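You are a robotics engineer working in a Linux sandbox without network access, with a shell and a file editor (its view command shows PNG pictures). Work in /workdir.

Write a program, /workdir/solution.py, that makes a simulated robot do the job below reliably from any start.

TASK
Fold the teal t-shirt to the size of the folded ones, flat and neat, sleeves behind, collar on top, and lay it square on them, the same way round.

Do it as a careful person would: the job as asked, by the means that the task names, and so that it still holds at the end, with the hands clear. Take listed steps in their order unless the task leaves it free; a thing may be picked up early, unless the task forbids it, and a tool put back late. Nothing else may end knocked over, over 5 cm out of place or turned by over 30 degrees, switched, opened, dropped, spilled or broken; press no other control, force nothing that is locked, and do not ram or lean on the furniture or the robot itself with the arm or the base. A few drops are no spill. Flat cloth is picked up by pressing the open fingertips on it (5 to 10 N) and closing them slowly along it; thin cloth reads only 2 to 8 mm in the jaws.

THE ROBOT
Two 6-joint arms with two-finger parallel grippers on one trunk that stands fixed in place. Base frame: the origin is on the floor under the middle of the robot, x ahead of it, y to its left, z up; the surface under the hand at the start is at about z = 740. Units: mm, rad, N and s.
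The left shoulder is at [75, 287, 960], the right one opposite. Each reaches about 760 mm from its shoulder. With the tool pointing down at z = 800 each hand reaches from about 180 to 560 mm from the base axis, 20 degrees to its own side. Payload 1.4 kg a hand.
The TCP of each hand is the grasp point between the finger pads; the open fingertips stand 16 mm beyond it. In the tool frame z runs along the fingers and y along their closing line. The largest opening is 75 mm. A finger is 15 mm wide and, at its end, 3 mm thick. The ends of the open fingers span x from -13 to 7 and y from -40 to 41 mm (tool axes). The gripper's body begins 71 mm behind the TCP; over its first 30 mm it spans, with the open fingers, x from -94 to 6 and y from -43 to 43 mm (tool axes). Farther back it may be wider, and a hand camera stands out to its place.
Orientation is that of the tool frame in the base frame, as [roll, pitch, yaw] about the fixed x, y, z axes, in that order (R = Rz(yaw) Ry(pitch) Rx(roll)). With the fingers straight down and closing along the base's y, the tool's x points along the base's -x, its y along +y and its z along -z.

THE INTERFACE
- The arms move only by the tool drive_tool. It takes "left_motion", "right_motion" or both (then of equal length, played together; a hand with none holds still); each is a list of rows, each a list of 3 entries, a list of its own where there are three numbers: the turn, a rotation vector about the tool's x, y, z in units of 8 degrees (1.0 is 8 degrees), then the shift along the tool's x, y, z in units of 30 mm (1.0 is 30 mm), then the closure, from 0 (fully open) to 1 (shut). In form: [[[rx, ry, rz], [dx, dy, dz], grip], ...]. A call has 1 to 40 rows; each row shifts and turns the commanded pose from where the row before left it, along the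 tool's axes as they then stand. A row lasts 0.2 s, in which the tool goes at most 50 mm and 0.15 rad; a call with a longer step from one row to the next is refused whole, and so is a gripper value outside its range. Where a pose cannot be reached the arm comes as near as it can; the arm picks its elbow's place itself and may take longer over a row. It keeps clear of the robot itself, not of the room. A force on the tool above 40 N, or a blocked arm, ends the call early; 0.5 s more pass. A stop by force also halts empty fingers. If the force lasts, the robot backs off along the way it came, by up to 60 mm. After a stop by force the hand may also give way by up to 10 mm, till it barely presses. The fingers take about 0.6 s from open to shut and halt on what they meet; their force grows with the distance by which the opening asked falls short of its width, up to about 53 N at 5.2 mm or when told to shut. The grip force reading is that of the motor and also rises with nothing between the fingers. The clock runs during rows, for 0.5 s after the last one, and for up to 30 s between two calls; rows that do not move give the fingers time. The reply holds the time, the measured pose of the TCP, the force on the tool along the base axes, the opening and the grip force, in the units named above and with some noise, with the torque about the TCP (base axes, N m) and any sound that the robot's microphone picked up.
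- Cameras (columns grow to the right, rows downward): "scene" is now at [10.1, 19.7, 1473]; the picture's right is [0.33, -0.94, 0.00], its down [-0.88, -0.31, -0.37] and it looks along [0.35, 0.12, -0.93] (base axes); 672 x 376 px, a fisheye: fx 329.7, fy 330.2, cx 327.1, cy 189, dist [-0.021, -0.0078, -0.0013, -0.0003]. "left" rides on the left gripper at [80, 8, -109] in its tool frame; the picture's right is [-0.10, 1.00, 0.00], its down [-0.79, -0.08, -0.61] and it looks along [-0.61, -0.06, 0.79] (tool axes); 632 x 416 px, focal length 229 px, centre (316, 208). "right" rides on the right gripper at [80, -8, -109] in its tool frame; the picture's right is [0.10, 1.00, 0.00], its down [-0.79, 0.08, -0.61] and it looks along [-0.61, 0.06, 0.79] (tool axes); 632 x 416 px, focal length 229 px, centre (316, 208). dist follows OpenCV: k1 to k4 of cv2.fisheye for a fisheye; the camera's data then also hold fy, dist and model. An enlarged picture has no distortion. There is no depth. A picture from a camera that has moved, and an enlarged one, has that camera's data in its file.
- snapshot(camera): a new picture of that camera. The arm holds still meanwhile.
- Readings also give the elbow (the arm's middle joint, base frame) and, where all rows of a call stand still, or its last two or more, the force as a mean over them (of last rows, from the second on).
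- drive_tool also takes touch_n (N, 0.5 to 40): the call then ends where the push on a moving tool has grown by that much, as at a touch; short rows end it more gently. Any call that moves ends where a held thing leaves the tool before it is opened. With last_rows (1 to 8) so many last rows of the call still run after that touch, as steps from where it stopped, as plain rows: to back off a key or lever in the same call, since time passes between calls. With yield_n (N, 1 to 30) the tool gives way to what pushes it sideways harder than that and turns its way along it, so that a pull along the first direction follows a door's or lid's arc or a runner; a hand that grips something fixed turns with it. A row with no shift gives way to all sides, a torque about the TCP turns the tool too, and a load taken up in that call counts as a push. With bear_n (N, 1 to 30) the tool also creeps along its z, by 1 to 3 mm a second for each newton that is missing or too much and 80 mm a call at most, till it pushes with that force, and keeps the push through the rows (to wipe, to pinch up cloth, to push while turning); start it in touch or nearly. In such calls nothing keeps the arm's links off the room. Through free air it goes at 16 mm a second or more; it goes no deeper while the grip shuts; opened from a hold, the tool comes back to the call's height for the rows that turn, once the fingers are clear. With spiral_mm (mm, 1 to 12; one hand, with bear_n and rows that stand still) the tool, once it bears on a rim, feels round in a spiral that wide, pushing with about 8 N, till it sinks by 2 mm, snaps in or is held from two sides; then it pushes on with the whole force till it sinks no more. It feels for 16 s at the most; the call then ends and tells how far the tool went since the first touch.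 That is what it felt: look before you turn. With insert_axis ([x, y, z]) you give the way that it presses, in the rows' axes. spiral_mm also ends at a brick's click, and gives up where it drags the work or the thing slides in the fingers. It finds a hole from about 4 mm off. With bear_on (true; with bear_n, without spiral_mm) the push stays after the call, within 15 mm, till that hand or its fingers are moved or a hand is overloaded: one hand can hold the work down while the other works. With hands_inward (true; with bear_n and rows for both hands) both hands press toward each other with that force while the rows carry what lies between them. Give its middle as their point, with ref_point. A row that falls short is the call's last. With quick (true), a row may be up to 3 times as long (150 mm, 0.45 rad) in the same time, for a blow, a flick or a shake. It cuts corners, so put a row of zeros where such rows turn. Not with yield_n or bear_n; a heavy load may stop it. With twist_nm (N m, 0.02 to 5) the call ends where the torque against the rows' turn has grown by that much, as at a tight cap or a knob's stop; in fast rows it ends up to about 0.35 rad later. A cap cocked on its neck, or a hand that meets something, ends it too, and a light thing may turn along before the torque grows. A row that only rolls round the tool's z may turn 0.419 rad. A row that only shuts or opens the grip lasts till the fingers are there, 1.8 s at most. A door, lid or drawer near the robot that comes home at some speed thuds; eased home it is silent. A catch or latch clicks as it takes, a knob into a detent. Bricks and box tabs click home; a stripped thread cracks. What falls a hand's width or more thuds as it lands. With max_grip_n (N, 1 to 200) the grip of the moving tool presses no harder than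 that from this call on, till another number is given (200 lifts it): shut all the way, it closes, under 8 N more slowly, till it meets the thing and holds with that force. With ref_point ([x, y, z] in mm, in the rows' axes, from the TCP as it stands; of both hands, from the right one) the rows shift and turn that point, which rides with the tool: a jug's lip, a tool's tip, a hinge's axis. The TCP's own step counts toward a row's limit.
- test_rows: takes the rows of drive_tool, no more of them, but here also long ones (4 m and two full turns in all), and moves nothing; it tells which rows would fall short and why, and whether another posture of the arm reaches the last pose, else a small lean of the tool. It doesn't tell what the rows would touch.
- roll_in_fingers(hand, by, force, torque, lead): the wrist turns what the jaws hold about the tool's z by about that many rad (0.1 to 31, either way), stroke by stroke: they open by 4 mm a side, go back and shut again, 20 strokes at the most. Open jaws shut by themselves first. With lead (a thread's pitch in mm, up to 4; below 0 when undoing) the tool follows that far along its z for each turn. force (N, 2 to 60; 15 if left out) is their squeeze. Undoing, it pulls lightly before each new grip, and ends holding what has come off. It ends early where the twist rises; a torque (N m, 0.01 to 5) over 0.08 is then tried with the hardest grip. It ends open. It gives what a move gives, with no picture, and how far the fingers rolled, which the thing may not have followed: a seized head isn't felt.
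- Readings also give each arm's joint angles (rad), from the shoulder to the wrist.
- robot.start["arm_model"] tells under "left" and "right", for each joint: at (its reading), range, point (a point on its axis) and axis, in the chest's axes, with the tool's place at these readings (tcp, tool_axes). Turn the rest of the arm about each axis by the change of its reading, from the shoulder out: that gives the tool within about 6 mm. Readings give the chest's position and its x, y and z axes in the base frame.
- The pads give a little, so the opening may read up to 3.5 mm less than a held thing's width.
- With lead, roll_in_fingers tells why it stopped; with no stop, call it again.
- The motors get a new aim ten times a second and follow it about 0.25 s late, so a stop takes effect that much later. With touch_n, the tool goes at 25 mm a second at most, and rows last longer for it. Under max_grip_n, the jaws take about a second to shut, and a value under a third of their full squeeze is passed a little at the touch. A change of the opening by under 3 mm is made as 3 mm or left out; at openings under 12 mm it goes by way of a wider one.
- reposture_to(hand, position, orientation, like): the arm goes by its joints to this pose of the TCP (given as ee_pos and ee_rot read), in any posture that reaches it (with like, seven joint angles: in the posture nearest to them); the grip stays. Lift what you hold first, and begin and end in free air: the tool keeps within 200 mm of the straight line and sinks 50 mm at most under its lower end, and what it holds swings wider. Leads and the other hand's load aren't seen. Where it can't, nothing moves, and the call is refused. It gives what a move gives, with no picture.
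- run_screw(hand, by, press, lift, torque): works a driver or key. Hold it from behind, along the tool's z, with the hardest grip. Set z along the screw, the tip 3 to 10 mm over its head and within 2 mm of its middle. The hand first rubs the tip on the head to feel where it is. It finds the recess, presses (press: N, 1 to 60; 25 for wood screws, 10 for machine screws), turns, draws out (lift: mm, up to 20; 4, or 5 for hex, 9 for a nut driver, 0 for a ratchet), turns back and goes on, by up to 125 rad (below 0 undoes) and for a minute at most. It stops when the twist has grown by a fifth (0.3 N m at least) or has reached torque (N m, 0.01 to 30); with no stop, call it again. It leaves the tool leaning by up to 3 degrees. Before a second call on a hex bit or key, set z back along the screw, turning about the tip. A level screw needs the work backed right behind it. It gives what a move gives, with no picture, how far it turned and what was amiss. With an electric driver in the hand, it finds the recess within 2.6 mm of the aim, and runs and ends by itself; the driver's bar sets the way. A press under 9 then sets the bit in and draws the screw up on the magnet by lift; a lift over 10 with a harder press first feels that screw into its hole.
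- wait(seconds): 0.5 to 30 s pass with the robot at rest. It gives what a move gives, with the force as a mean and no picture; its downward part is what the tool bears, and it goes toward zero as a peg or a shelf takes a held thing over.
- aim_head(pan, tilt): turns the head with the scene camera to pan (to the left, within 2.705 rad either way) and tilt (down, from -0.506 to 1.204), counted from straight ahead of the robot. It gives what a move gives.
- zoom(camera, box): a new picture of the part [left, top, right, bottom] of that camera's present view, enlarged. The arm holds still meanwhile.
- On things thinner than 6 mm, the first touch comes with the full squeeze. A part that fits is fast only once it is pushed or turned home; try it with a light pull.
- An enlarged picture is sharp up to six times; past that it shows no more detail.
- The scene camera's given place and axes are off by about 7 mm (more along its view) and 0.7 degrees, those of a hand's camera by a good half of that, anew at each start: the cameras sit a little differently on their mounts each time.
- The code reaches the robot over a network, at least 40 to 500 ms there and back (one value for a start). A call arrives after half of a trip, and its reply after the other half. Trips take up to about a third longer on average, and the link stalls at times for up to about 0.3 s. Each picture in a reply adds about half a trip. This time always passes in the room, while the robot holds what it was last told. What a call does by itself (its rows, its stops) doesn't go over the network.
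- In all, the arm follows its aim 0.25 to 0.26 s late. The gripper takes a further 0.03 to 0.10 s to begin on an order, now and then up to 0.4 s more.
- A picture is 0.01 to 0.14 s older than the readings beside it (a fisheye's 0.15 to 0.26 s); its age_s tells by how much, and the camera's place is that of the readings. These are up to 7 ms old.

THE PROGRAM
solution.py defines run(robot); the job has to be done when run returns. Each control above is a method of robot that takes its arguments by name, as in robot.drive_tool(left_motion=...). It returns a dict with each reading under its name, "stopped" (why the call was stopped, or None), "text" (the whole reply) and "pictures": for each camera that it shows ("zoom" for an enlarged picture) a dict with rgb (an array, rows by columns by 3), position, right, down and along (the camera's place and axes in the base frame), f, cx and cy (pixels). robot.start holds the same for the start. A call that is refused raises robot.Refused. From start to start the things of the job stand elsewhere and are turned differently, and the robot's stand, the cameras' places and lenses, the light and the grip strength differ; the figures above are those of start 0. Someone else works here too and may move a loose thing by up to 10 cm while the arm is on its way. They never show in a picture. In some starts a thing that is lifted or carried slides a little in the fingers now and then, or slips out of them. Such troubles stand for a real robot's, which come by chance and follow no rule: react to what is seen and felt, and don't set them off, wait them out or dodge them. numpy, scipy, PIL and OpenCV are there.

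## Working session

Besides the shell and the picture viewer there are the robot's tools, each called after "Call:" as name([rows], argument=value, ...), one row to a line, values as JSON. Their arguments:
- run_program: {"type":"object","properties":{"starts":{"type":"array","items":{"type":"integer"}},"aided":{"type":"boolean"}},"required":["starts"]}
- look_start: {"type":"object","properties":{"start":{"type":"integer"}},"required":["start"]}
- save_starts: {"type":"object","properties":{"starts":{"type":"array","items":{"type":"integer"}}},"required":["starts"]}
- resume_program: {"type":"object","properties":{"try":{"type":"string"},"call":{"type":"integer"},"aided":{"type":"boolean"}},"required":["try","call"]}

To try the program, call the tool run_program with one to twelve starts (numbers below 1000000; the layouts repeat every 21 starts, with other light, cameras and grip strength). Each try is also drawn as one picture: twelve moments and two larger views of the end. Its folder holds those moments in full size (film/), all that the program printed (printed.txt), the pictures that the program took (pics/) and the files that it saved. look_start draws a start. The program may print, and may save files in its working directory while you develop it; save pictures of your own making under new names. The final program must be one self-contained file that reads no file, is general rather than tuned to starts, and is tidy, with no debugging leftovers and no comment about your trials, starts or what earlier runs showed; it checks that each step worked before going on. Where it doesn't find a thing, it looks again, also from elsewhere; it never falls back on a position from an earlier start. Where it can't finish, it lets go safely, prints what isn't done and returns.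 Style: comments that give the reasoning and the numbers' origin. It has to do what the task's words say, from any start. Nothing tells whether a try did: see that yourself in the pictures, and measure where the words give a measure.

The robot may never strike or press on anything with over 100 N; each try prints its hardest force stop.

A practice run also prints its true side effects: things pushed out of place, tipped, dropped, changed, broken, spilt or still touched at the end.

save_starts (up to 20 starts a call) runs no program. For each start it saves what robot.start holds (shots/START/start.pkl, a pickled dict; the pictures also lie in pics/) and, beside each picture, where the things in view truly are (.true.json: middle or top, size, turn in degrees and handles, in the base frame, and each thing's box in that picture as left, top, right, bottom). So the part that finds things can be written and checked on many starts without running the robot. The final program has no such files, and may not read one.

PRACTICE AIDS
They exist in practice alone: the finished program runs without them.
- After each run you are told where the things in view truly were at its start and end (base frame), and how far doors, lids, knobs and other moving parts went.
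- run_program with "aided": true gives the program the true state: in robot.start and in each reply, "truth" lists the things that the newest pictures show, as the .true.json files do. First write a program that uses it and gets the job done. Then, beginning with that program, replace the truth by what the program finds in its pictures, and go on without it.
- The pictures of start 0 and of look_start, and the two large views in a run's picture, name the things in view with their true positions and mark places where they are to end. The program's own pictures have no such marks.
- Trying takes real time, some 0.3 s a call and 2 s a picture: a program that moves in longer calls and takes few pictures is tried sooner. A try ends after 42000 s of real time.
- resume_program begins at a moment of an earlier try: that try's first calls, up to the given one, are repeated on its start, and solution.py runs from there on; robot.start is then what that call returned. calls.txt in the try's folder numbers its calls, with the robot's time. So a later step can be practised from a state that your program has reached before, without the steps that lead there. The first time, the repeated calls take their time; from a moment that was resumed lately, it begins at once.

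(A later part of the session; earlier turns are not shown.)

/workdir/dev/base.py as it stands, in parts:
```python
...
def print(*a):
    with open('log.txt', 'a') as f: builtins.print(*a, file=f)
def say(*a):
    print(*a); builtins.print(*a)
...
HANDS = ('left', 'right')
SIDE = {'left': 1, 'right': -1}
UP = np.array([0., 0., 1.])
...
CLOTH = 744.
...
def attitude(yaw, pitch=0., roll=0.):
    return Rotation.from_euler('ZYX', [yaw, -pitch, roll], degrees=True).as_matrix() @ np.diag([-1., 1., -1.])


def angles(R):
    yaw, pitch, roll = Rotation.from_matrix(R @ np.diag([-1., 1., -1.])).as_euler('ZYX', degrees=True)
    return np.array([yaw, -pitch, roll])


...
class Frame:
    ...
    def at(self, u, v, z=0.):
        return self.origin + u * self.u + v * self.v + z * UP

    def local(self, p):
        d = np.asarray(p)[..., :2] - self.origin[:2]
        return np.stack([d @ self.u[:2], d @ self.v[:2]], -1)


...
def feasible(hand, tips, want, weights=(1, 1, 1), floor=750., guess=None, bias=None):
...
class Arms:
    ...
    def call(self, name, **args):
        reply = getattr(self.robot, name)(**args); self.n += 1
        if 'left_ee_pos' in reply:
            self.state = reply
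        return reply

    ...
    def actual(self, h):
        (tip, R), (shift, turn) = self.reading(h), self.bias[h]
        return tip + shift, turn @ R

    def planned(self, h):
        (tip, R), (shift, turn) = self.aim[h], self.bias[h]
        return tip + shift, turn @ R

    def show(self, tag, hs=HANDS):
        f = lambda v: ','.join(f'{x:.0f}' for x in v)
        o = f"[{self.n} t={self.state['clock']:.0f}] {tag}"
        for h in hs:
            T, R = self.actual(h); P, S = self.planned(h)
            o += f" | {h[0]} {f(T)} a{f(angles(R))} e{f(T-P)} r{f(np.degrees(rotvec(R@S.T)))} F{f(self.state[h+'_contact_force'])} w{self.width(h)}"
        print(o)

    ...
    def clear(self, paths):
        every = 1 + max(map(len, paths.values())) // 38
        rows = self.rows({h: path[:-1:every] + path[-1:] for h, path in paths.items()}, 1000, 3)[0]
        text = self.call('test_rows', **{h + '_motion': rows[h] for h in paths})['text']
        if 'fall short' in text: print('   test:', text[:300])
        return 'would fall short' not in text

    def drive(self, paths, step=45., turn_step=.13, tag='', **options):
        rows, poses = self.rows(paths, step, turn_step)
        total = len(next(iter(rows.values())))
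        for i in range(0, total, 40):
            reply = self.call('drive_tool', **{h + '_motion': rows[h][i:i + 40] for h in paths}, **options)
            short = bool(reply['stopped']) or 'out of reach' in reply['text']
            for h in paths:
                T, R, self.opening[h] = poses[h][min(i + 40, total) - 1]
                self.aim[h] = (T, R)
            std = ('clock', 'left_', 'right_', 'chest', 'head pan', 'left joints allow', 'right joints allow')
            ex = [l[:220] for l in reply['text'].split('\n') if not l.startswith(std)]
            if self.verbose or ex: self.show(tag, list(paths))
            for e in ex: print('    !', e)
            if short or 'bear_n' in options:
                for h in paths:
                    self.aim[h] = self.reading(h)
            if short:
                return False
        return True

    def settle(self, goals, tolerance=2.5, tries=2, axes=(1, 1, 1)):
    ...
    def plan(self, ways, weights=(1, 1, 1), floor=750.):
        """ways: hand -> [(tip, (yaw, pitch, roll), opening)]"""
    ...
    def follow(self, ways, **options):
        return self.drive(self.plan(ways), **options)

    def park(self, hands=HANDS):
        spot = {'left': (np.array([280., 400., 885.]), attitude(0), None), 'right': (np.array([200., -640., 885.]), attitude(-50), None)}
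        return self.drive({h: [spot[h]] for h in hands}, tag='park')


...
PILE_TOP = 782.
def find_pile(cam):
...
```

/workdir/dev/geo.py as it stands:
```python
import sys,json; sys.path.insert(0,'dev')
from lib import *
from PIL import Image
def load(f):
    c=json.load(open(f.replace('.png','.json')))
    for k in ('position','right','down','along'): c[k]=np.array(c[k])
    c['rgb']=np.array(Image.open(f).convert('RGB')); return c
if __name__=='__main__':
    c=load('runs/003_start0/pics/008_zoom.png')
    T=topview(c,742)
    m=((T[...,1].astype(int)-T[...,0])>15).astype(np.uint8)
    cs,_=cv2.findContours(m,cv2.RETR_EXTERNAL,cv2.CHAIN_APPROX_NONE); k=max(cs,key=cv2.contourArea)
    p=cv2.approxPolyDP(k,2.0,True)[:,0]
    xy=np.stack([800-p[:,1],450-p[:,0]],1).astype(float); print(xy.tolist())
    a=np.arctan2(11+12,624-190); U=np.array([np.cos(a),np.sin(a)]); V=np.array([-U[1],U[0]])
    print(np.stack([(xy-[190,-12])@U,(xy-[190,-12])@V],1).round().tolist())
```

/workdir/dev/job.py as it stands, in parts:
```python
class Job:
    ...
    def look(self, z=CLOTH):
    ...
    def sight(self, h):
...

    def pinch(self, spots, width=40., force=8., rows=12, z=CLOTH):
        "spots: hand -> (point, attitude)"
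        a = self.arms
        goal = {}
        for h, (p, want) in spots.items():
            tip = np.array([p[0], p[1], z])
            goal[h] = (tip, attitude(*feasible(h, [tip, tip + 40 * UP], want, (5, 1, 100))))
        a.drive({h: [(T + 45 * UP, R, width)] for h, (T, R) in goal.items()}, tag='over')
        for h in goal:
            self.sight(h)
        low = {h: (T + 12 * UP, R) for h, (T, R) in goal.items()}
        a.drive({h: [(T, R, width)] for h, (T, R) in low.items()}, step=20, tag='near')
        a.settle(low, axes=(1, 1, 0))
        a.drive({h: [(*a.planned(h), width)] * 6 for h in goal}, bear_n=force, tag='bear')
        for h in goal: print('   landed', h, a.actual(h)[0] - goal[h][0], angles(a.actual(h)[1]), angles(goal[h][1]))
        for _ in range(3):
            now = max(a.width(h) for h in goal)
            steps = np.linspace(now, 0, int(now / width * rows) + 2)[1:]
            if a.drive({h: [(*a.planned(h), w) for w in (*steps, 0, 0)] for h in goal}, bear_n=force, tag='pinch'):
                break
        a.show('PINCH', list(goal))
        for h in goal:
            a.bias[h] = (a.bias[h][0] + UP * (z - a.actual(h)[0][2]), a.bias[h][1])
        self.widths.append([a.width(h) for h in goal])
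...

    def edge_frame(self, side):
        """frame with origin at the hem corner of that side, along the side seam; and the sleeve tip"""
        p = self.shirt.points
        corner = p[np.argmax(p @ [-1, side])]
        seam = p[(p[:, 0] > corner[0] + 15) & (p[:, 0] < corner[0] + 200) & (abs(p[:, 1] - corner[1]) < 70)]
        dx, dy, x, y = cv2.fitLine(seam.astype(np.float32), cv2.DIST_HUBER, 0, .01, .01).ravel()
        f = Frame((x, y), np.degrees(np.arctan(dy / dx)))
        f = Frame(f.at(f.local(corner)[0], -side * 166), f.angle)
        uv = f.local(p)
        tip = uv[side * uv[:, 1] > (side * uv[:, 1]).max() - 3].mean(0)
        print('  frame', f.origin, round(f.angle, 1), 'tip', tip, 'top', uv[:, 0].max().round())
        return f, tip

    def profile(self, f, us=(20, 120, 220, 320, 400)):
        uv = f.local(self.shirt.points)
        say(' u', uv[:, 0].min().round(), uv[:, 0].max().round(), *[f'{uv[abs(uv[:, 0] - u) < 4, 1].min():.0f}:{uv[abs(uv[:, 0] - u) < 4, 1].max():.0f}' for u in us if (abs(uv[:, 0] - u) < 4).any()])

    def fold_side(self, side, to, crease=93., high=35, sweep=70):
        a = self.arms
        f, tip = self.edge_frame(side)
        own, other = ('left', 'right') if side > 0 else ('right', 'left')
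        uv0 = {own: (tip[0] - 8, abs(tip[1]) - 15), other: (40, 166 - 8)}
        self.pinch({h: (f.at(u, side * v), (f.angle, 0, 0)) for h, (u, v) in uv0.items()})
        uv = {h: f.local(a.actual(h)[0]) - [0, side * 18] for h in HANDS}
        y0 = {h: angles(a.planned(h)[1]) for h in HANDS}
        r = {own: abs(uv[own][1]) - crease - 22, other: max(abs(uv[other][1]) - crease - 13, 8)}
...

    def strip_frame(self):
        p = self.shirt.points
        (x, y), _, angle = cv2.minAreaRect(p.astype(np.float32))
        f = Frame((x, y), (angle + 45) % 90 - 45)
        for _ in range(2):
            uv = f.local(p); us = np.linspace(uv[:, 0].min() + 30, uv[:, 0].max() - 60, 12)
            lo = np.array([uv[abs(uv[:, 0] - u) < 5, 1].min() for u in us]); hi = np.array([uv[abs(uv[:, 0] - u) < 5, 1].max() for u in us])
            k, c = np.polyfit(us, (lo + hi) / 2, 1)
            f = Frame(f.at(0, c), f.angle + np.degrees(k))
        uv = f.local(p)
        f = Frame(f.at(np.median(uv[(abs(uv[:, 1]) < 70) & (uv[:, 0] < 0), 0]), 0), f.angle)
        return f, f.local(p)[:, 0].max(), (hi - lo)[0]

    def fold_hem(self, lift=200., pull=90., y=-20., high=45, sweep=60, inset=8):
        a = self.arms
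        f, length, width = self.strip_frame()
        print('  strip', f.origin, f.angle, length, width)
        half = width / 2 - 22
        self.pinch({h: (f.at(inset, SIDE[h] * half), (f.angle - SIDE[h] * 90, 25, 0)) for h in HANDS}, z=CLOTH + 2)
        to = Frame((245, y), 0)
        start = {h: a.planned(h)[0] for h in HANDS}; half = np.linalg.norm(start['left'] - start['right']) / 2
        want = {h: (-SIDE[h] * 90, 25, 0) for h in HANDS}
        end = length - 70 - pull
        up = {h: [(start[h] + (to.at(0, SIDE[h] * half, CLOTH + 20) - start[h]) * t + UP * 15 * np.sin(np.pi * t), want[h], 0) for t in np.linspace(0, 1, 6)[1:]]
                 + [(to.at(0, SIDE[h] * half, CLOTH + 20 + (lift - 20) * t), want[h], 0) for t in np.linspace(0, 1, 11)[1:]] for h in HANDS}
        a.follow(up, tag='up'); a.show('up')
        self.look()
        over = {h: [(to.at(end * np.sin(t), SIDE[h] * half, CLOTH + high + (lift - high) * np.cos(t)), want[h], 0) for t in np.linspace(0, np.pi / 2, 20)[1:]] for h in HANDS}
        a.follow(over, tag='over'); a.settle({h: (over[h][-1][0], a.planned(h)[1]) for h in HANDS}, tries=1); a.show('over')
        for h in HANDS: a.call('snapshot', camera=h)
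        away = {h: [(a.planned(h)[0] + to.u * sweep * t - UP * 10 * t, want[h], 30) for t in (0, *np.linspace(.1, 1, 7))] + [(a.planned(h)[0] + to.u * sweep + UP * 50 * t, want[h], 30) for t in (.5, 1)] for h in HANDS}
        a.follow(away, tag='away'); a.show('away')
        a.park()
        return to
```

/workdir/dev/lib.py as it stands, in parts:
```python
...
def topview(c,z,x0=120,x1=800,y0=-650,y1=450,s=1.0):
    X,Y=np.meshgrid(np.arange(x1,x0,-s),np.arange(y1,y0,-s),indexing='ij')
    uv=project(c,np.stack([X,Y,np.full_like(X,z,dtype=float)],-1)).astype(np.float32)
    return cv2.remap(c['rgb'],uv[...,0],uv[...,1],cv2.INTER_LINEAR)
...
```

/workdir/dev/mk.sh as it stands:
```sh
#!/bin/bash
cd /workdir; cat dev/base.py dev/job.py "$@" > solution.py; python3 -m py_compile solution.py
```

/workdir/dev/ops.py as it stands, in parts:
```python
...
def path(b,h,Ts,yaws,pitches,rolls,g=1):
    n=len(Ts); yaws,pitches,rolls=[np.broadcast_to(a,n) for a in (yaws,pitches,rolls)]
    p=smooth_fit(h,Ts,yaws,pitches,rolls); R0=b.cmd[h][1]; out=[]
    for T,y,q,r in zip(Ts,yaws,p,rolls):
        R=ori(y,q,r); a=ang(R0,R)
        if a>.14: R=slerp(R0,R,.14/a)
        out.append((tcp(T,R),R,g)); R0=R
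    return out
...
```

View /workdir/runs/016_start58/film.png

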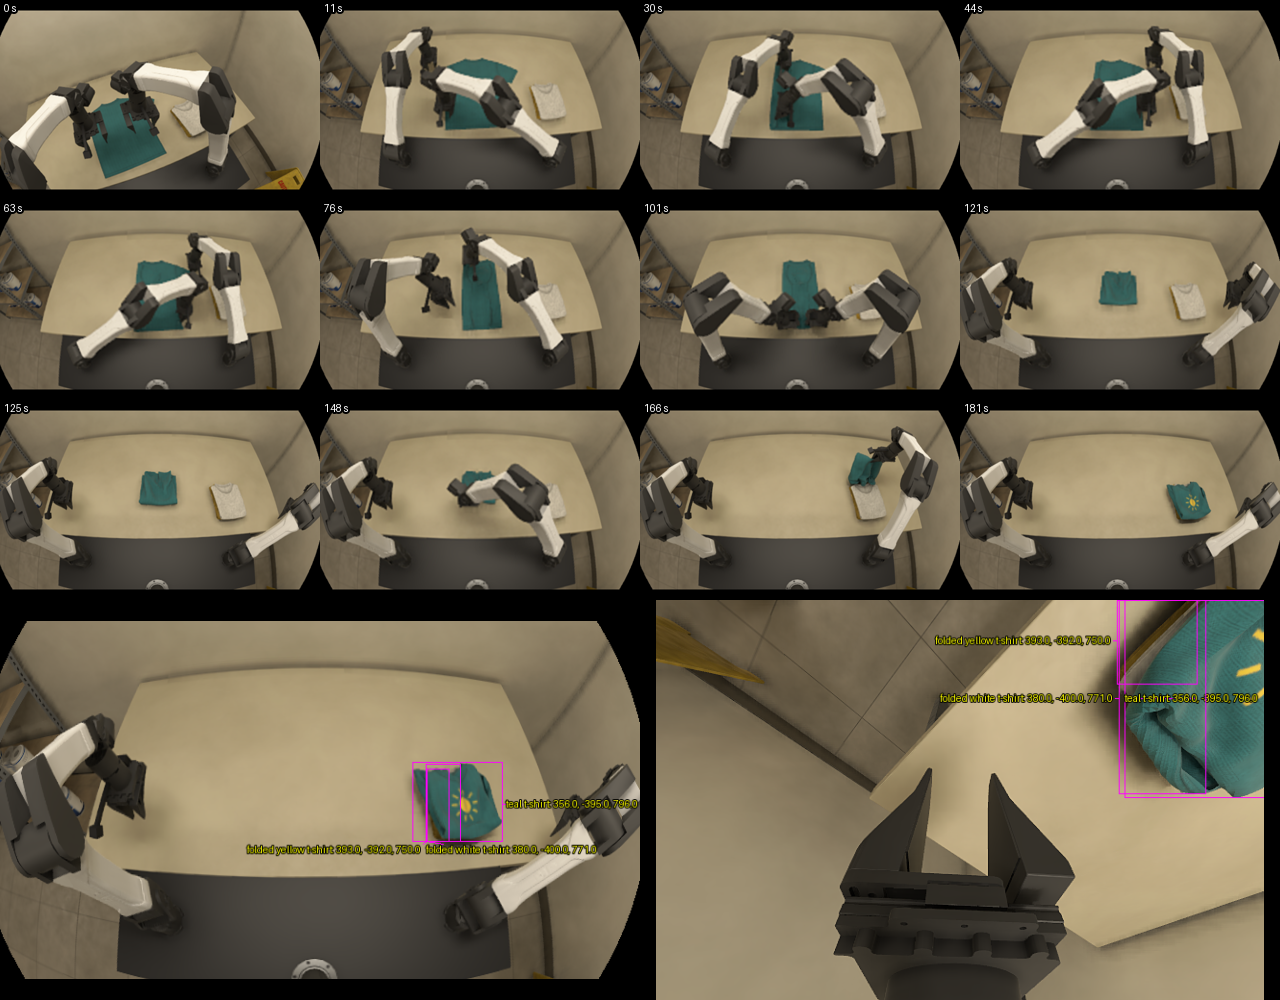

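```bash
cd /workdir; python3 - <<'E'
from PIL import Image
d='runs/016_start58/pics/'
it=[('080_right',(100,0,530,300)),('083_right',(100,0,530,300)),('085_scene',(300,90,500,230)),('087_scene',(300,90,500,230)),('089_scene',(410,70,610,210)),('092_right',(100,0,530,300))]
W=Image.new('RGB',(1500,700))
for k,(f,b) in enumerate(it): W.paste(Image.open(d+f+'.png').crop(b).resize((500,350),Image.LANCZOS),(k%3*500,k//3*350))
import sys; sys.path.insert(0,'dev')
from geo import *
c=load(d+'097_zoom.png'); T=topview(c,790,200,550,-580,-230,.5); c=load(d+'072_zoom.png'); T2=topview(c,750,300,650,-180,170,.5)
V=Image.new('RGB',(1500,1400)); V.paste(W,(0,0)); V.paste(Image.fromarray(T2),(0,700)); V.paste(Image.fromarray(T),(700,700)); V=V.point(lambda v:int(255*(v/255)**.75)).resize((1200,1120)); V.save('pics/sheet.png')
E
```

```text
(no output)
```

View /workdir/pics/sheet.png

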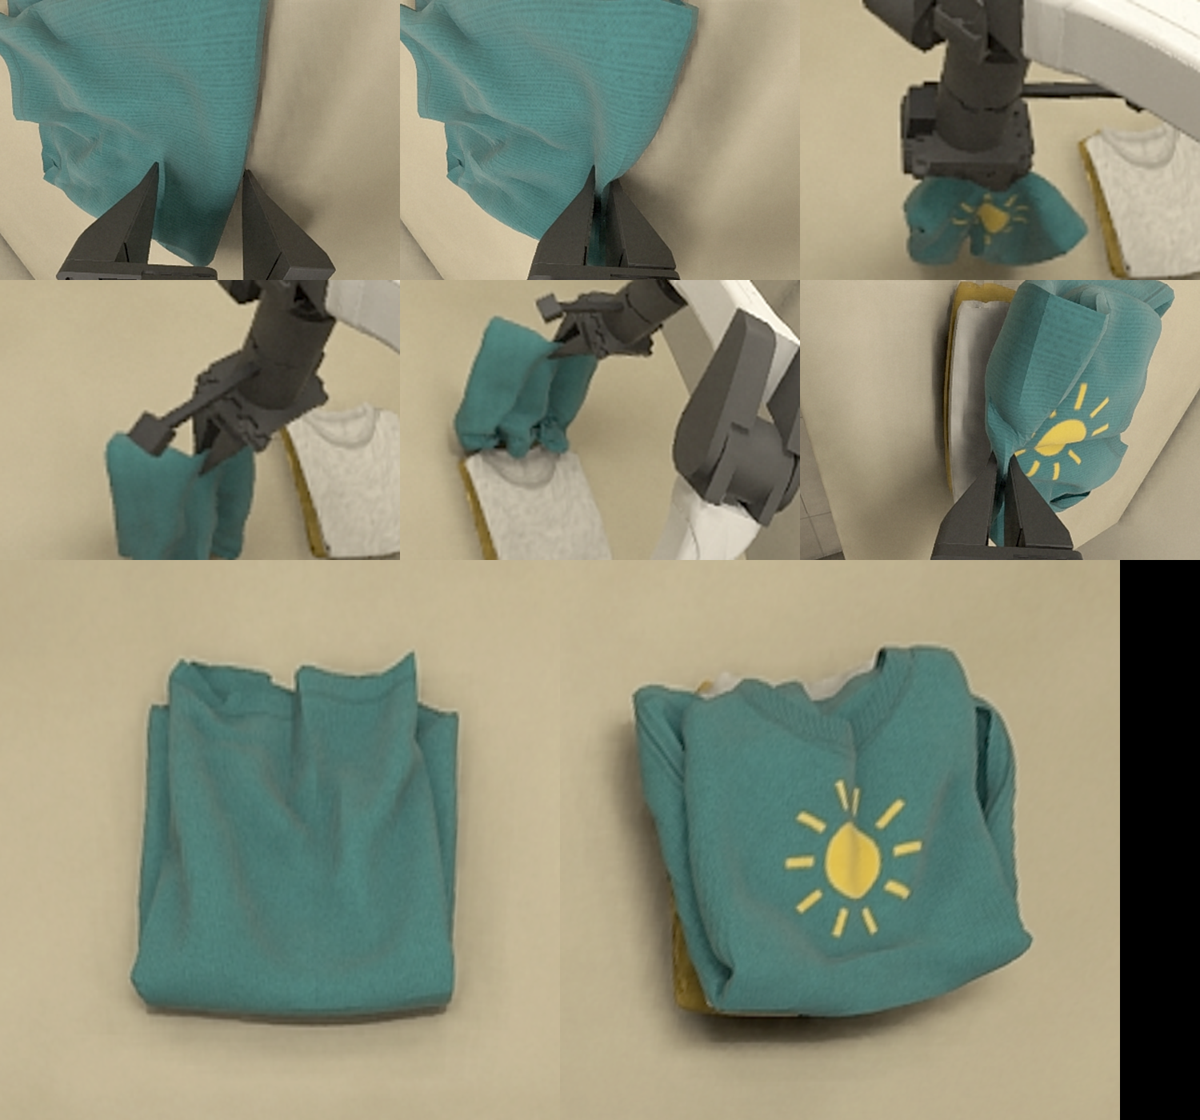

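```bash
cd /workdir
cp dev/job.py dev/old/job1.py; python3 - <<'E'
s=open('dev/job.py').read()
i=s.index('    def pinch('); j=s.index('    def edge_frame')
s=s[:i]+'''    def pinch(self, spots, width=40., force=8., rows=12, z=CLOTH, tries=3):
        "spots: hand -> (point, attitude, way further onto the cloth)"
        a = self.arms
        todo = list(spots)
        for h in todo:
            a.bias[h] = (a.bias[h][0] * [1, 1, 0], np.eye(3))
        for attempt in range(tries):
            tips = {h: np.array([*spots[h][0][:2], z]) + 5 * attempt * spots[h][2] for h in todo}
            pose = lambda h, high, level: attitude(*feasible(h, [tips[h] + high * UP], spots[h][1], (5, 1, level), bias=a.bias[h]))
            a.drive({h: [(tips[h] + 50 * UP, pose(h, 50, 3), width)] for h in todo}, tag='over')
            for h in todo:
                self.sight(h)
            low = {h: (tips[h] + 14 * UP, pose(h, 14, 30)) for h in todo}
            a.drive({h: [(T, R, width)] for h, (T, R) in low.items()}, step=20, tag='near')
            a.settle(low, axes=(1, 1, 0))
            a.drive({h: [(*a.planned(h), width)] * 6 for h in todo}, bear_n=force + attempt, tag='bear')
            for h in todo: print('   landed', h, a.actual(h)[0] - tips[h], angles(a.actual(h)[1]), angles(low[h][1]))
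            for _ in range(3):
                now = max(a.width(h) for h in todo)
                steps = np.linspace(now, 0, int(now / width * rows) + 2)[1:]
                if a.drive({h: [(*a.planned(h), w) for w in (*steps, 0, 0)] for h in todo}, bear_n=force + attempt, tag='pinch'):
                    break
            a.show('PINCH', todo)
            self.widths.append([a.width(h) for h in todo])
            for h in todo:
                a.bias[h] = (a.bias[h][0] + UP * (z - a.actual(h)[0][2]), a.bias[h][1])
            todo = [h for h in todo if a.width(h) < 1.5]
            if not todo:
                return True
            a.drive({h: [(a.planned(h)[0] + UP * d, a.planned(h)[1], w) for d, w in ((8, 0), (16, width), (30, width))] for h in todo}, tag='again')
        return False
    widths = []

'''+s[j:]
i=s.index('    def fold_side('); j=s.index('    def strip_frame')
s=s[:i]+'''    def swing(self, side, f, to, uv, lift, arc_of, sweep, sink):
        """drags the held points uv from frame f to frame to, carries them along arc_of and lets go with a sweep"""
        a = self.arms
        own, other = ('left', 'right') if side > 0 else ('right', 'left')
        y0 = {h: angles(a.planned(h)[1]) for h in HANDS}; p0 = {h: a.planned(h)[0] for h in HANDS}
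        inward = -side * to.v
        for lean, pitch in ((35, -10), (42, -10), (42, -20), (50, -20)):
            want = {own: np.array([to.angle, 0, 0]), other: np.array([to.angle, pitch, side * lean])}
            first = {h: arc_of(h, 0) for h in HANDS}
            n = int(max(np.linalg.norm(first[own] - p0[own]) / 12, 6))
            drag, arc, away = ({h: [] for h in HANDS} for _ in range(3))
            for h in HANDS:
                for t in np.linspace(0, 1, n + 1)[1:]:
                    drag[h].append((p0[h] + (first[h] - p0[h]) * [t, t, min(1, 3 * t)], y0[h] + (want[h] - y0[h]) * min(1, n * t / 6), 0))
                arc[h] = [(arc_of(h, k), want[h], 0) for k in np.linspace(0, 1, 21)[1:]]
                for t in (0, *np.linspace(.1, 1, 7)):
                    away[h].append((arc[h][-1][0] + inward * sweep * t - UP * t * sink, want[h], 30))
                for t in (.5, 1):
                    away[h].append((arc[h][-1][0] + inward * (sweep + 10 * t) + UP * t * 40, want[h], 30))
            drag, arc, away = a.plan(drag), a.plan(arc), a.plan(away)
            if a.clear({h: drag[h] + arc[h] + away[h] for h in HANDS}):
                break
        print('  lean', lean, pitch)
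        a.drive(drag, tag='drag'); a.settle({h: drag[h][-1][:2] for h in HANDS}, tries=1, tolerance=6); a.show('drag')
        a.drive(arc, tag='fold'); a.settle({h: arc[h][-1][:2] for h in HANDS}, tries=1); a.show('fold')
        for h in HANDS: a.call('snapshot', camera=h)
        a.drive({h: [(T + a.planned(h)[0] - arc[h][-1][0], R, w) for T, R, w in away[h]] for h in HANDS}, tag='away')
        a.drive({other: [(a.planned(other)[0] + [20, -side * 120, 60], a.planned(other)[1], None)]}, tag='back')
        a.park()

    def fold_side(self, side, crease=93., high=35):
        a = self.arms
        f, tip = self.edge_frame(side)
        own, other = ('left', 'right') if side > 0 else ('right', 'left')
        uv0 = {own: (tip[0] - 8, abs(tip[1]) - 15), other: (45, 166 - 8)}
        self.pinch({h: (f.at(u, side * v), (f.angle, 0, 0), -side * f.v) for h, (u, v) in uv0.items()})
        uv = {h: f.local(a.actual(h)[0]) - [0, side * 18] for h in HANDS}
        r = {own: abs(uv[own][1]) - crease - 14, other: max(abs(uv[other][1]) - crease - 4, 8)}
        y = f.origin[1] + side * 28
        to = Frame((np.clip(f.origin[0], 205, 225), y if side * y > -40 else -side * 40), f.angle / 2)
        def arc_of(h, k):
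            return to.at(*uv[h], CLOTH + 18 + (high - 18) * k + (.85 * r[h] + 8) * np.sin(np.pi * k)) - side * to.v * r[h] * (1 - np.cos(np.pi * k))
        self.swing(side, f, to, uv, 18, arc_of, 70, 13)
        return to

    def roll_over(self, side, wide=186., far=385., high=50, sweep=50, sink=12, short=20):
        a = self.arms
        f, _ = self.edge_frame(-side)
        own, other = ('left', 'right') if side > 0 else ('right', 'left')
        p = f.local(self.shirt.points)
        us = {own: far, other: 40}
        crease = {h: (side * p[abs(p[:, 0] - u) < 8, 1]).max() for h, u in us.items()}
        print('  crease', crease)
        self.pinch({h: (f.at(us[h], side * (crease[h] - 8)), (f.angle, 0, 0), -side * f.v) for h in HANDS}, z=CLOTH + 2)
        uv = {h: f.local(a.actual(h)[0]) - [0, side * 18] for h in HANDS}
        to = Frame((np.clip(f.origin[0], 205, 215), side * 30), 0)
        reach = {h: abs(uv[h][1]) + wide / 2 for h in HANDS}
        def arc_of(h, k):
            r = reach[h] - short
            t0, t1 = np.arcsin(60 / r), np.pi - np.arcsin((high - 15) / r); t = t0 + (t1 - t0) * k
            return to.at(uv[h][0], side * (wide / 2 + r * np.cos(t)), CLOTH + 15 * k + r * np.sin(t) * (1 - .08 * np.sin(np.pi * k)))
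        self.swing(side, f, to, uv, 60, arc_of, sweep, sink)
        return to

'''+s[j:]
i=s.index('    def fold_hem(')
s=s[:i]+'''    def see_pile(self):
        cam = self.arms.call('snapshot', camera='scene')['pictures']['scene']
        _, self.pile, self.size = find_pile(cam)[0]
        self.pile = Frame(self.pile.origin, self.pile.angle - 1.5)

    def lay(self, waist=215., inset=22., over=25., spread=6.):
        a = self.arms
        f, length, width = self.strip_frame()
        p = f.local(self.shirt.points); row = p[abs(p[:, 0] - waist) < 8, 1]
        edge = {'left': row.max(), 'right': row.min()}
        print('  strip', f.origin, f.angle, length, width, edge)
        self.pinch({h: (f.at(waist, edge[h] - SIDE[h] * inset), (f.angle - SIDE[h] * 90, 28, 0), -SIDE[h] * f.v) for h in HANDS}, z=CLOTH + 3)
        self.see_pile(); pile = self.pile
        p0 = {h: a.planned(h)[0] for h in HANDS}; half = np.linalg.norm(p0['left'] - p0['right']) / 2 + spread
        hang = length - waist - 12
        mid = (p0['left'] + p0['right']) / 2
        def pair(centre, angle):
            g = Frame(centre, angle); tips = {h: g.at(0, SIDE[h] * half, centre[2]) for h in HANDS}
            return {h: (tips[h], (angle - SIDE[h] * 90, 28, 0), 0) for h in HANDS}
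        top = PILE_TOP + hang + 20
        centres = [(mid + UP * (top - mid[2]) * t, f.angle) for t in np.linspace(0, 1, 18)[1:]]
        far, near = pile.at(117 + over, 0, top), pile.at(-117 + 14, 0, PILE_TOP + 25)
        c0 = centres[-1][0]
        centres += [(c0 + (far - c0) * t, f.angle + (pile.angle - f.angle) * t) for t in np.linspace(0, 1, 20)[1:]]
        low = far - 20 * UP
        down = [(low, pile.angle)] + [(low + (near - low) * [t + .25 * t * (1 - t), t + .25 * t * (1 - t), t - .25 * t * (1 - t)], pile.angle) for t in np.linspace(0, 1, 25)[1:]]
        ways = lambda cs: {h: [pair(*c)[h] for c in cs] for h in HANDS}
        a.follow(ways(centres), tag='carry'); a.show('far'); a.call('snapshot', camera='scene')
        path = a.plan(ways(down))
        a.drive(path, tag='down'); a.settle({h: path[h][-1][:2] for h in HANDS}, tries=1); a.show('laid')
        for h in HANDS: a.call('snapshot', camera=h)
        a.drive({h: [(*a.planned(h), w) for w in (8, 16, 24, 32)] for h in HANDS}, tag='open')
        a.follow({h: [(a.planned(h)[0] + (40 * UP + SIDE[h] * 25 * pile.v) * t, angles(a.planned(h)[1]), None) for t in (.3, .6, 1, 2)] for h in HANDS}, tag='up')
        a.follow({'left': [(np.array([350., 0, 900]), (-60, 20, 0), None)]})
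        a.park()
'''
open('dev/job.py','w').write(s)
s=open('dev/base.py').read()
s=s.replace("""                self.aim[h] = (T, R)
            std""","""                self.aim[h] = (T, R)
            std""")
open('dev/base.py','w').write(s)
E
cat > dev/x1.py <<'E'


def run(robot):
    t0 = time.time(); j = Job(robot); a = j.arms
    a.call('aim_head', pan=0., tilt=1.1); a.park(); j.look()
    p = j.shirt.points; near = p[p[:, 0] < p[:, 0].min() + 120]
    side = -1 if near[:, 1].min() + near[:, 1].max() > 0 else 1
    to = j.fold_side(side); j.look(); j.profile(to); j.span = (-330, 330)
    to = j.roll_over(side); j.look(750); j.profile(to)
    j.lay(); j.span = (-620, -80); j.look(795); j.profile(j.pile, (-80, -40, 0, 40, 80))
    say('real', round(time.time() - t0), j.widths)
E
dev/mk.sh dev/x1.py
```

```text
(no output)
```

Call:
run_program(starts=[0,4,11,12,16,17])

```text
start 0: the program crashed; ended at 130 s after 78 calls; force stops 1, the hardest at 46 N; side effects: guest tee is still touched; picture: runs/017_start0/film.png
truly, at the start (base frame, mm): teal t-shirt middle [421.0, 0.0, 742.0], its own corners (two of the hem, then the upper outer ends) [[199.0, -178.0, 742.0], [181.0, 154.0, 742.0], [523.0, 258.0, 743.0], [549.0, -246.0, 743.0]], the middle of its top edge [624.0, 11.0, 742.0], 100% lying open; folded white t-shirt middle [336.0, -409.0, 771.0], turned -73.0 degrees; folded yellow t-shirt middle [346.0, -398.0, 750.0], turned -75.0 degrees
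truly, at the end (base frame, mm): teal t-shirt middle [446.0, 47.0, 748.0], its own corners (two of the hem, then the upper outer ends) [[244.0, -8.0, 742.0], [234.0, -13.0, 742.0], [528.0, 85.0, 745.0], [572.0, -59.0, 742.0]], the middle of its top edge [628.0, 61.0, 742.0], 41% lying open; folded yellow t-shirt middle [346.0, -398.0, 750.0], turned -75.0 degrees; folded white t-shirt middle [336.0, -409.0, 771.0], turned -73.0 degrees
 u -18.0 428.0 -160:100 -161:93 -161:91 -252:92 -113:90
 u 3.0 458.0 -62:97 -58:96 -57:93 -85:91 -62:90
Traceback (most recent call last):
  File "solution.py", line 522, in run
    j.lay(); j.span = (-620, -80); j.look(795); j.profile(j.pile, (-80, -40, 0, 40, 80))
    ~~~~~^^
  File "solution.py", line 490, in lay
    self.see_pile(); pile = self.pile
    ~~~~~~~~~~~~~^^
  File "solution.py", line 480, in see_pile
    _, self.pile, self.size = find_pile(cam)[0]
    ^^^^^^^^^^^^^^^^^^^^^^^
TypeError: cannot unpack non-iterable NoneType object

start 4: the program crashed; ended at 106 s after 50 calls; force stops 0; side effects: guest tee is still touched; picture: runs/017_start4/film.png
truly, at the start (base frame, mm): teal t-shirt middle [501.0, 118.0, 742.0], its own corners (two of the hem, then the upper outer ends) [[291.0, -75.0, 742.0], [252.0, 256.0, 742.0], [586.0, 382.0, 743.0], [644.0, -119.0, 743.0]], the middle of its top edge [702.0, 142.0, 742.0], 100% lying open; folded white t-shirt middle [415.0, -307.0, 771.0], turned -93.0 degrees; folded yellow t-shirt middle [425.0, -307.0, 750.0], turned -96.0 degrees
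truly, at the end (base frame, mm): teal t-shirt middle [449.0, -35.0, 747.0], its own corners (two of the hem, then the upper outer ends) [[241.0, 37.0, 742.0], [237.0, -46.0, 742.0], [542.0, 63.0, 742.0], [539.0, -99.0, 747.0]], the middle of its top edge [635.0, -52.0, 742.0], 43% lying open; folded yellow t-shirt middle [425.0, -307.0, 750.0], turned -96.0 degrees; folded white t-shirt middle [415.0, -307.0, 771.0], turned -93.0 degrees
 u 5.0 467.0 -89:176 -93:170 -99:164 -101:225 -103:208
 u 1.0 462.0 -91:95 -92:85 -91:77 -88:98 -86:68
Traceback (most recent call last):
  File "solution.py", line 522, in run
    j.lay(); j.span = (-620, -80); j.look(795); j.profile(j.pile, (-80, -40, 0, 40, 80))
    ~~~~~^^
  File "solution.py", line 490, in lay
    self.see_pile(); pile = self.pile
    ~~~~~~~~~~~~~^^
  File "solution.py", line 480, in see_pile
    _, self.pile, self.size = find_pile(cam)[0]
    ^^^^^^^^^^^^^^^^^^^^^^^
TypeError: cannot unpack non-iterable NoneType object

start 11: the program crashed; ended at 95 s after 49 calls; force stops 0; side effects: guest tee is still touched; picture: runs/017_start11/film.png
truly, at the start (base frame, mm): teal t-shirt middle [451.0, 48.0, 742.0], its own corners (two of the hem, then the upper outer ends) [[217.0, -115.0, 742.0], [222.0, 218.0, 742.0], [569.0, 299.0, 743.0], [562.0, -206.0, 743.0]], the middle of its top edge [654.0, 45.0, 742.0], 100% lying open; folded white t-shirt middle [337.0, -369.0, 771.0], turned -98.0 degrees; folded yellow t-shirt middle [347.0, -373.0, 750.0], turned -101.0 degrees
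truly, at the end (base frame, mm): teal t-shirt middle [447.0, -31.0, 747.0], its own corners (two of the hem, then the upper outer ends) [[242.0, 18.0, 742.0], [236.0, -25.0, 742.0], [551.0, 53.0, 742.0], [551.0, -82.0, 745.0]], the middle of its top edge [632.0, -41.0, 742.0], 44% lying open; folded yellow t-shirt middle [347.0, -373.0, 750.0], turned -101.0 degrees; folded white t-shirt middle [337.0, -369.0, 771.0], turned -98.0 degrees
 u -18.0 433.0 -100:155 -97:160 -91:162 -93:256 -98:125
 u 3.0 453.0 -95:74 -96:76 -95:72 -94:80 -91:79
Traceback (most recent call last):
  File "solution.py", line 522, in run
    j.lay(); j.span = (-620, -80); j.look(795); j.profile(j.pile, (-80, -40, 0, 40, 80))
    ~~~~~^^
  File "solution.py", line 490, in lay
    self.see_pile(); pile = self.pile
    ~~~~~~~~~~~~~^^
  File "solution.py", line 480, in see_pile
    _, self.pile, self.size = find_pile(cam)[0]
    ^^^^^^^^^^^^^^^^^^^^^^^
TypeError: cannot unpack non-iterable NoneType object

start 12: the program crashed; ended at 101 s after 53 calls; force stops 0; side effects: guest tee is still touched; picture: runs/017_start12/film.png
truly, at the start (base frame, mm): teal t-shirt middle [421.0, 50.0, 742.0], its own corners (two of the hem, then the upper outer ends) [[199.0, -128.0, 742.0], [181.0, 205.0, 742.0], [523.0, 309.0, 743.0], [549.0, -196.0, 743.0]], the middle of its top edge [624.0, 61.0, 742.0], 100% lying open; folded white t-shirt middle [409.0, -367.0, 771.0], turned -81.0 degrees; folded yellow t-shirt middle [420.0, -356.0, 750.0], turned -84.0 degrees
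truly, at the end (base frame, mm): teal t-shirt middle [348.0, -38.0, 747.0], its own corners (two of the hem, then the upper outer ends) [[194.0, 11.0, 742.0], [117.0, -84.0, 701.0], [377.0, 158.0, 746.0], [436.0, -1.0, 750.0]], the middle of its top edge [528.0, -14.0, 742.0], 53% lying open; folded yellow t-shirt middle [420.0, -356.0, 750.0], turned -84.0 degrees; folded white t-shirt middle [409.0, -367.0, 771.0], turned -81.0 degrees
 u -10.0 429.0 -100:160 -99:161 -94:162 -91:253 -91:117
 u -14.0 349.0 -95:52 -93:208 -91:147 -86:15
Traceback (most recent call last):
  File "solution.py", line 522, in run
    j.lay(); j.span = (-620, -80); j.look(795); j.profile(j.pile, (-80, -40, 0, 40, 80))
    ~~~~~^^
  File "solution.py", line 490, in lay
    self.see_pile(); pile = self.pile
    ~~~~~~~~~~~~~^^
  File "solution.py", line 480, in see_pile
    _, self.pile, self.size = find_pile(cam)[0]
    ^^^^^^^^^^^^^^^^^^^^^^^
TypeError: cannot unpack non-iterable NoneType object

start 16: the program crashed; ended at 132 s after 79 calls; force stops 0; side effects: guest tee is still touched; picture: runs/017_start16/film.png
truly, at the start (base frame, mm): teal t-shirt middle [471.0, 0.0, 742.0], its own corners (two of the hem, then the upper outer ends) [[249.0, -178.0, 742.0], [231.0, 154.0, 742.0], [573.0, 258.0, 743.0], [599.0, -246.0, 743.0]], the middle of its top edge [674.0, 11.0, 742.0], 100% lying open; folded white t-shirt middle [381.0, -400.0, 771.0], turned -85.0 degrees; folded yellow t-shirt middle [393.0, -392.0, 750.0], turned -87.0 degrees
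truly, at the end (base frame, mm): teal t-shirt middle [448.0, 5.0, 745.0], its own corners (two of the hem, then the upper outer ends) [[237.0, -128.0, 742.0], [248.0, 64.0, 750.0], [547.0, -18.0, 760.0], [530.0, -209.0, 741.0]], the middle of its top edge [636.0, 34.0, 742.0], 71% lying open; folded yellow t-shirt middle [393.0, -392.0, 750.0], turned -87.0 degrees; folded white t-shirt middle [381.0, -400.0, 771.0], turned -85.0 degrees
 u -17.0 431.0 -140:115 -144:109 -150:105 -241:100 -105:97
 u -5.0 414.0 -156:96 -159:92 -162:91 -254:88 -130:52
Traceback (most recent call last):
  File "solution.py", line 522, in run
    j.lay(); j.span = (-620, -80); j.look(795); j.profile(j.pile, (-80, -40, 0, 40, 80))
    ~~~~~^^
  File "solution.py", line 490, in lay
    self.see_pile(); pile = self.pile
    ~~~~~~~~~~~~~^^
  File "solution.py", line 480, in see_pile
    _, self.pile, self.size = find_pile(cam)[0]
    ^^^^^^^^^^^^^^^^^^^^^^^
TypeError: cannot unpack non-iterable NoneType object

start 17: the program ran to its end; ended at 163 s after 88 calls; force stops 0; side effects: none; picture: runs/017_start17/film.png
truly, at the start (base frame, mm): teal t-shirt middle [471.0, 101.0, 742.0], its own corners (two of the hem, then the upper outer ends) [[249.0, -78.0, 742.0], [231.0, 255.0, 742.0], [573.0, 359.0, 743.0], [599.0, -146.0, 743.0]], the middle of its top edge [674.0, 111.0, 742.0], 100% lying open; folded white t-shirt middle [372.0, -275.0, 771.0], turned -99.0 degrees; folded yellow t-shirt middle [382.0, -278.0, 750.0], turned -101.0 degrees
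truly, at the end (base frame, mm): teal t-shirt middle [343.0, -311.0, 796.0], its own corners (two of the hem, then the upper outer ends) [[392.0, -294.0, 787.0], [407.0, -344.0, 792.0], [425.0, -286.0, 783.0], [432.0, -245.0, 783.0]], the middle of its top edge [428.0, -388.0, 757.0], 28% lying open; folded white t-shirt middle [372.0, -275.0, 771.0], turned -99.0 degrees; folded yellow t-shirt middle [382.0, -278.0, 750.0], turned -101.0 degrees
 u -3.0 439.0 -103:161 -105:162 -102:162 -100:251 -103:145
 u -11.0 426.0 -85:56 -87:61 -88:55 -88:92 -84:45
 u -141.0 125.0 -109:62 -122:56 -125:75 -100:74 -86:50
real 2062 [[4.4, 2.4], [3.7, 0.0], [30.9], [0.0, 3.4], [0.0], [0.0]]
```

```bash
cd /workdir; python3 dev/tops.py 017 6 0.55 '[1,2]' 170 720 -270 270; for s in 0 16; do echo == $s; cut -c1-200 runs/017_start$s/log.txt | grep -v "stops so far" | sed -n '8,34p'; done
```

```text
(606, 1782, 3)
== 0
    ! right hand out of reach, approached as far as the arm can: row 1 (row 1: the arm would meet the robot's body; short by 6.0 mm and 0.0 rad)
    ! stopped in row 2 (right hand): the arm was blocked; the commanded pose is now the measured one
[9 t=10] settle | l 374,328,859 a-0,3,-2 e-134,87,1 r-2,-3,-4 F2,0,0 w40.0 | r 219,-369,862 a-16,6,-3 e-17,-510,3 r-4,-10,-19 F5,-2,4 w40.0
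    ! right hand out of reach, approached as far as the arm can: row 1 (row 1: the arm would meet the robot's body; short by 18.0 mm and 0.017 rad)
    ! stopped in row 2 (right hand): the arm was blocked; the commanded pose is now the measured one
[10 t=13] settle | l 493,252,858 a2,1,-1 e-15,11,-1 r-1,-1,-1 F5,-1,-0 w40.0 | r 238,78,865 a1,-2,0 e2,-63,3 r0,-2,-2 F2,2,0 w40.0
    ! right hand out of reach, approached as far as the arm can: row 12 (row 12: the arm would meet the other arm; short by 12.0 mm and 0.017 rad)
    ! stopped in row 12 (left hand): the arm was blocked (arm near the other arm); the commanded pose is now the measured one
[11 t=15] bear | l 496,252,838 a2,2,-1 e3,0,-20 r-0,-1,-0 F1,-1,-0 w40.0 | r 241,84,849 a1,-1,2 e3,6,-16 r2,-1,0 F-0,-1,1 w40.0
   landed left [-12.3  11.6  94.3] [ 2.1  2.1 -0.8] [ 3.2 -0.   0. ]
   landed right [  4.4 -56.2 104.9] [ 1.3 -0.6  1.9] [ 3.1 -3.5 -0. ]
[12 t=18] pinch | l 497,253,796 a2,3,-1 e1,1,-42 r0,-1,-0 F-2,-0,1 w0.0 | r 239,87,804 a2,-1,2 e-2,2,-45 r-0,0,0 F-2,-3,1 w0.0
[12 t=18] PINCH | l 497,253,796 a2,3,-1 e0,0,0 r0,0,0 F-2,-0,1 w0.0 | r 239,87,804 a2,-1,2 e0,0,0 r0,0,0 F-2,-3,1 w0.0
[13 t=19] again | l 498,253,768 a2,3,-1 e1,0,-6 r-0,-0,0 F-0,1,-2 w40.0 | r 240,92,768 a2,-0,2 e1,6,-6 r0,-0,0 F0,-1,-2 w40.0
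[14 t=20] over | l 499,249,775 a2,2,-1 e-9,14,-19 r-1,1,-1 F6,-0,-1 w40.0 | r 238,101,776 a2,-0,1 e1,-34,-18 r0,1,-1 F4,4,-1 w40.0
    ! stopped in row 2 (left hand): the arm was blocked (arm near the other arm); the commanded pose is now the measured one
   reg d[-0.6 -3.7  8.8] r[-2.5 -1.9 -0.6] miss 0.18 n167 sd[1.5 1.  1.6][0.4 0.7 0.3]
   reg d[-40.8 -13.4  12.3] r[10.3 -3.9  0.4] miss 1.44 n153 sd[5.5 2.4 4.1][0.5 1.1 0.5]
[17 t=22] near | l 511,239,772 a2,1,-1 e3,3,14 r-1,-1,-1 F-4,1,1 w40.0 | r 239,134,766 a4,1,3 e2,-2,8 r3,-1,1 F-2,-5,-0 w40.0
    ! left hand out of reach, approached as far as the arm can: row 4 (row 4: the arm would meet the other arm; short by 10.0 mm and 0.0 rad)
    ! right hand out of reach, approached as far as the arm can: row 4 (row 4: the arm would meet the other arm; short by 9.0 mm and 0.0 rad)
[18 t=23] settle | l 512,238,772 a2,1,-1 e3,3,-1 r-1,-1,-1 F-1,0,-0 w40.0 | r 239,134,766 a4,1,3 e2,-2,0 r3,-1,1 F0,-2,0 w40.0
    ! stopped in row 1 (left hand): the arm was blocked (arm near the other arm); the commanded pose is now the measured one
[19 t=24] settle | l 512,238,772 a2,1,-1 e3,3,-0 r-1,-1,-1 F-2,0,0 w40.0 | r 239,134,766 a4,1,3 e2,-2,0 r3,-1,1 F-0,-2,-1 w40.0
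    ! stopped in row 1 (left hand): the arm was blocked (arm near the other arm); the commanded pose is now the measured one
[20 t=25] bear | l 511,238,752 a2,1,-1 e-0,0,-19 r0,0,-0 F1,-1,2 w40.0 | r 238,135,747 a4,1,2 e-1,1,-19 r-0,0,0 F-0,-1,1 w40.0
   landed left [3.1 2.8 8.1] [ 1.9  1.2 -1. ] [ 3.2 -0.   0. ]
== 16
[12 t=27] PINCH | l 555,238,740 a3,5,-1 e0,0,0 r0,0,0 F2,0,11 w2.7 | r 275,149,750 a-0,-2,5 e0,0,0 r0,0,0 F4,3,10 w0.0
[14 t=29] over | r 276,146,776 a1,1,3 e-2,7,-18 r2,3,-2 F3,6,-0 w40.0
    ! right hand out of reach, approached as far as the arm can: row 1 (row 1: the arm would meet the other arm; short by 10.0 mm and 0.052 rad)
   reg d[  4.1 -34.3   1.6] r[-0.8 -0.7  0.7] miss 0.26 n269 sd[0.8 1.3 3. ][0.6 0.4 0.3]
   landed right [-2.7  2.6  5.9] [-4.4 -3.2  5.5] [-4.  -2.5  5.1]
[19 t=38] PINCH | r 275,143,749 a-5,-4,6 e0,0,0 r0,0,0 F1,1,10 w1.8
  lean 35 -10
[22 t=42] drag | l 544,239,759 a2,4,-0 e1,-1,-10 r-0,-0,1 F1,-1,-1 w2.5 | r 264,154,759 a3,-12,34 e3,-2,-14 r-2,-1,-1 F2,2,-2 w1.8
[24 t=47] fold | l 556,12,779 a3,19,-10 e1,3,-6 r0,0,-1 F-5,4,0 w2.5 | r 267,67,777 a2,-10,35 e3,0,-10 r-1,-1,-1 F-1,1,-1 w1.8
 u -17.0 431.0 -140:115 -144:109 -150:105 -241:100 -105:97
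  frame [215.7  39.4   0. ] -1.6 tip [ 332.2 -254.1] top 440.0
  crease {'left': np.float64(90.76916698724077), 'right': np.float64(87.78801250629172)}
[31 t=58] over | l 384,307,847 a-4,6,2 e-219,196,51 r4,16,-1 F-2,-0,0 w39.6 | r 211,-400,852 a-35,-1,1 e-47,-518,56 r1,0,-33 F2,-2,1 w39.8
    ! right hand out of reach, approached as far as the arm can: row 6 (row 6: the arm would meet the robot's body; short by 14.0 mm and 0.017 rad)
   reg d[ 2.8 -3.1  5.2] r[-2.1 -0.6  2.7] miss 0.25 n152 sd[9.1 4.  4.5][0.4 0.9 0.8]
   reg d[-13.9  -2.3   3.8] r[-0.1 -1.3 -2. ] miss 0.11 n138 sd[5.3 7.2 4.3][1.1 0.7 0.7]
[34 t=60] near | l 395,305,848 a-0,8,-1 e-208,194,88 r-0,16,1 F-2,-0,0 w39.6 | r 195,-368,855 a-38,1,2 e-63,-486,95 r1,-2,-36 F2,-0,0 w39.8
    ! right hand out of reach, approached as far as the arm can: row 1 (row 1: the arm would meet the robot's body; short by 21.0 mm and 0.017 rad)
[35 t=62] settle | l 415,287,848 a-1,10,-1 e-188,175,0 r-0,14,1 F-3,-0,-0 w39.6 | r 195,-368,855 a-38,1,2 e-63,-486,0 r1,-2,-36 F2,-2,0 w39.8
    ! right hand out of reach, approached as far as the arm can: row 1 (row 1: the arm would meet the robot's body; short by 45.0 mm and 0.052 rad)
[36 t=62] settle | l 432,270,848 a-1,11,-1 e-171,159,-0 r-1,12,1 F-3,1,-1 w39.6 | r 195,-367,855 a-38,1,2 e-63,-485,0 r1,-2,-36 F1,-0,0 w39.8
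    ! right hand out of reach, approached as far as the arm can: row 1 (row 1: the arm would meet the robot's body; short by 46.0 mm and 0.052 rad)
   landed left [-166.   158.3   84.4] [-0.2 10.9 -1.2] [-1.9 23.2 -0.2]
   landed right [ -63.5 -485.3   98.8] [-37.5   0.8   1.6] [-1.6 -1.2  0. ]
[38 t=68] PINCH | l 446,271,782 a-0,11,-1 e0,0,0 r0,0,0 F-0,-0,1 w0.0 | r 197,-368,827 a-38,1,2 e0,0,0 r0,0,0 F4,-1,4 w0.0
[40 t=71] over | l 463,255,777 a-1,13,-1 e-140,149,-19 r1,13,1 F-4,1,1 w40.0 | r 196,-367,774 a-37,1,1 e-62,-480,-22 r1,-2,-36 F2,-0,-1 w40.0
    ! right hand out of reach, approached as far as the arm can: row 1 (row 1: the arm would meet the robot's body; short by 42.0 mm and 0.052 rad)
```

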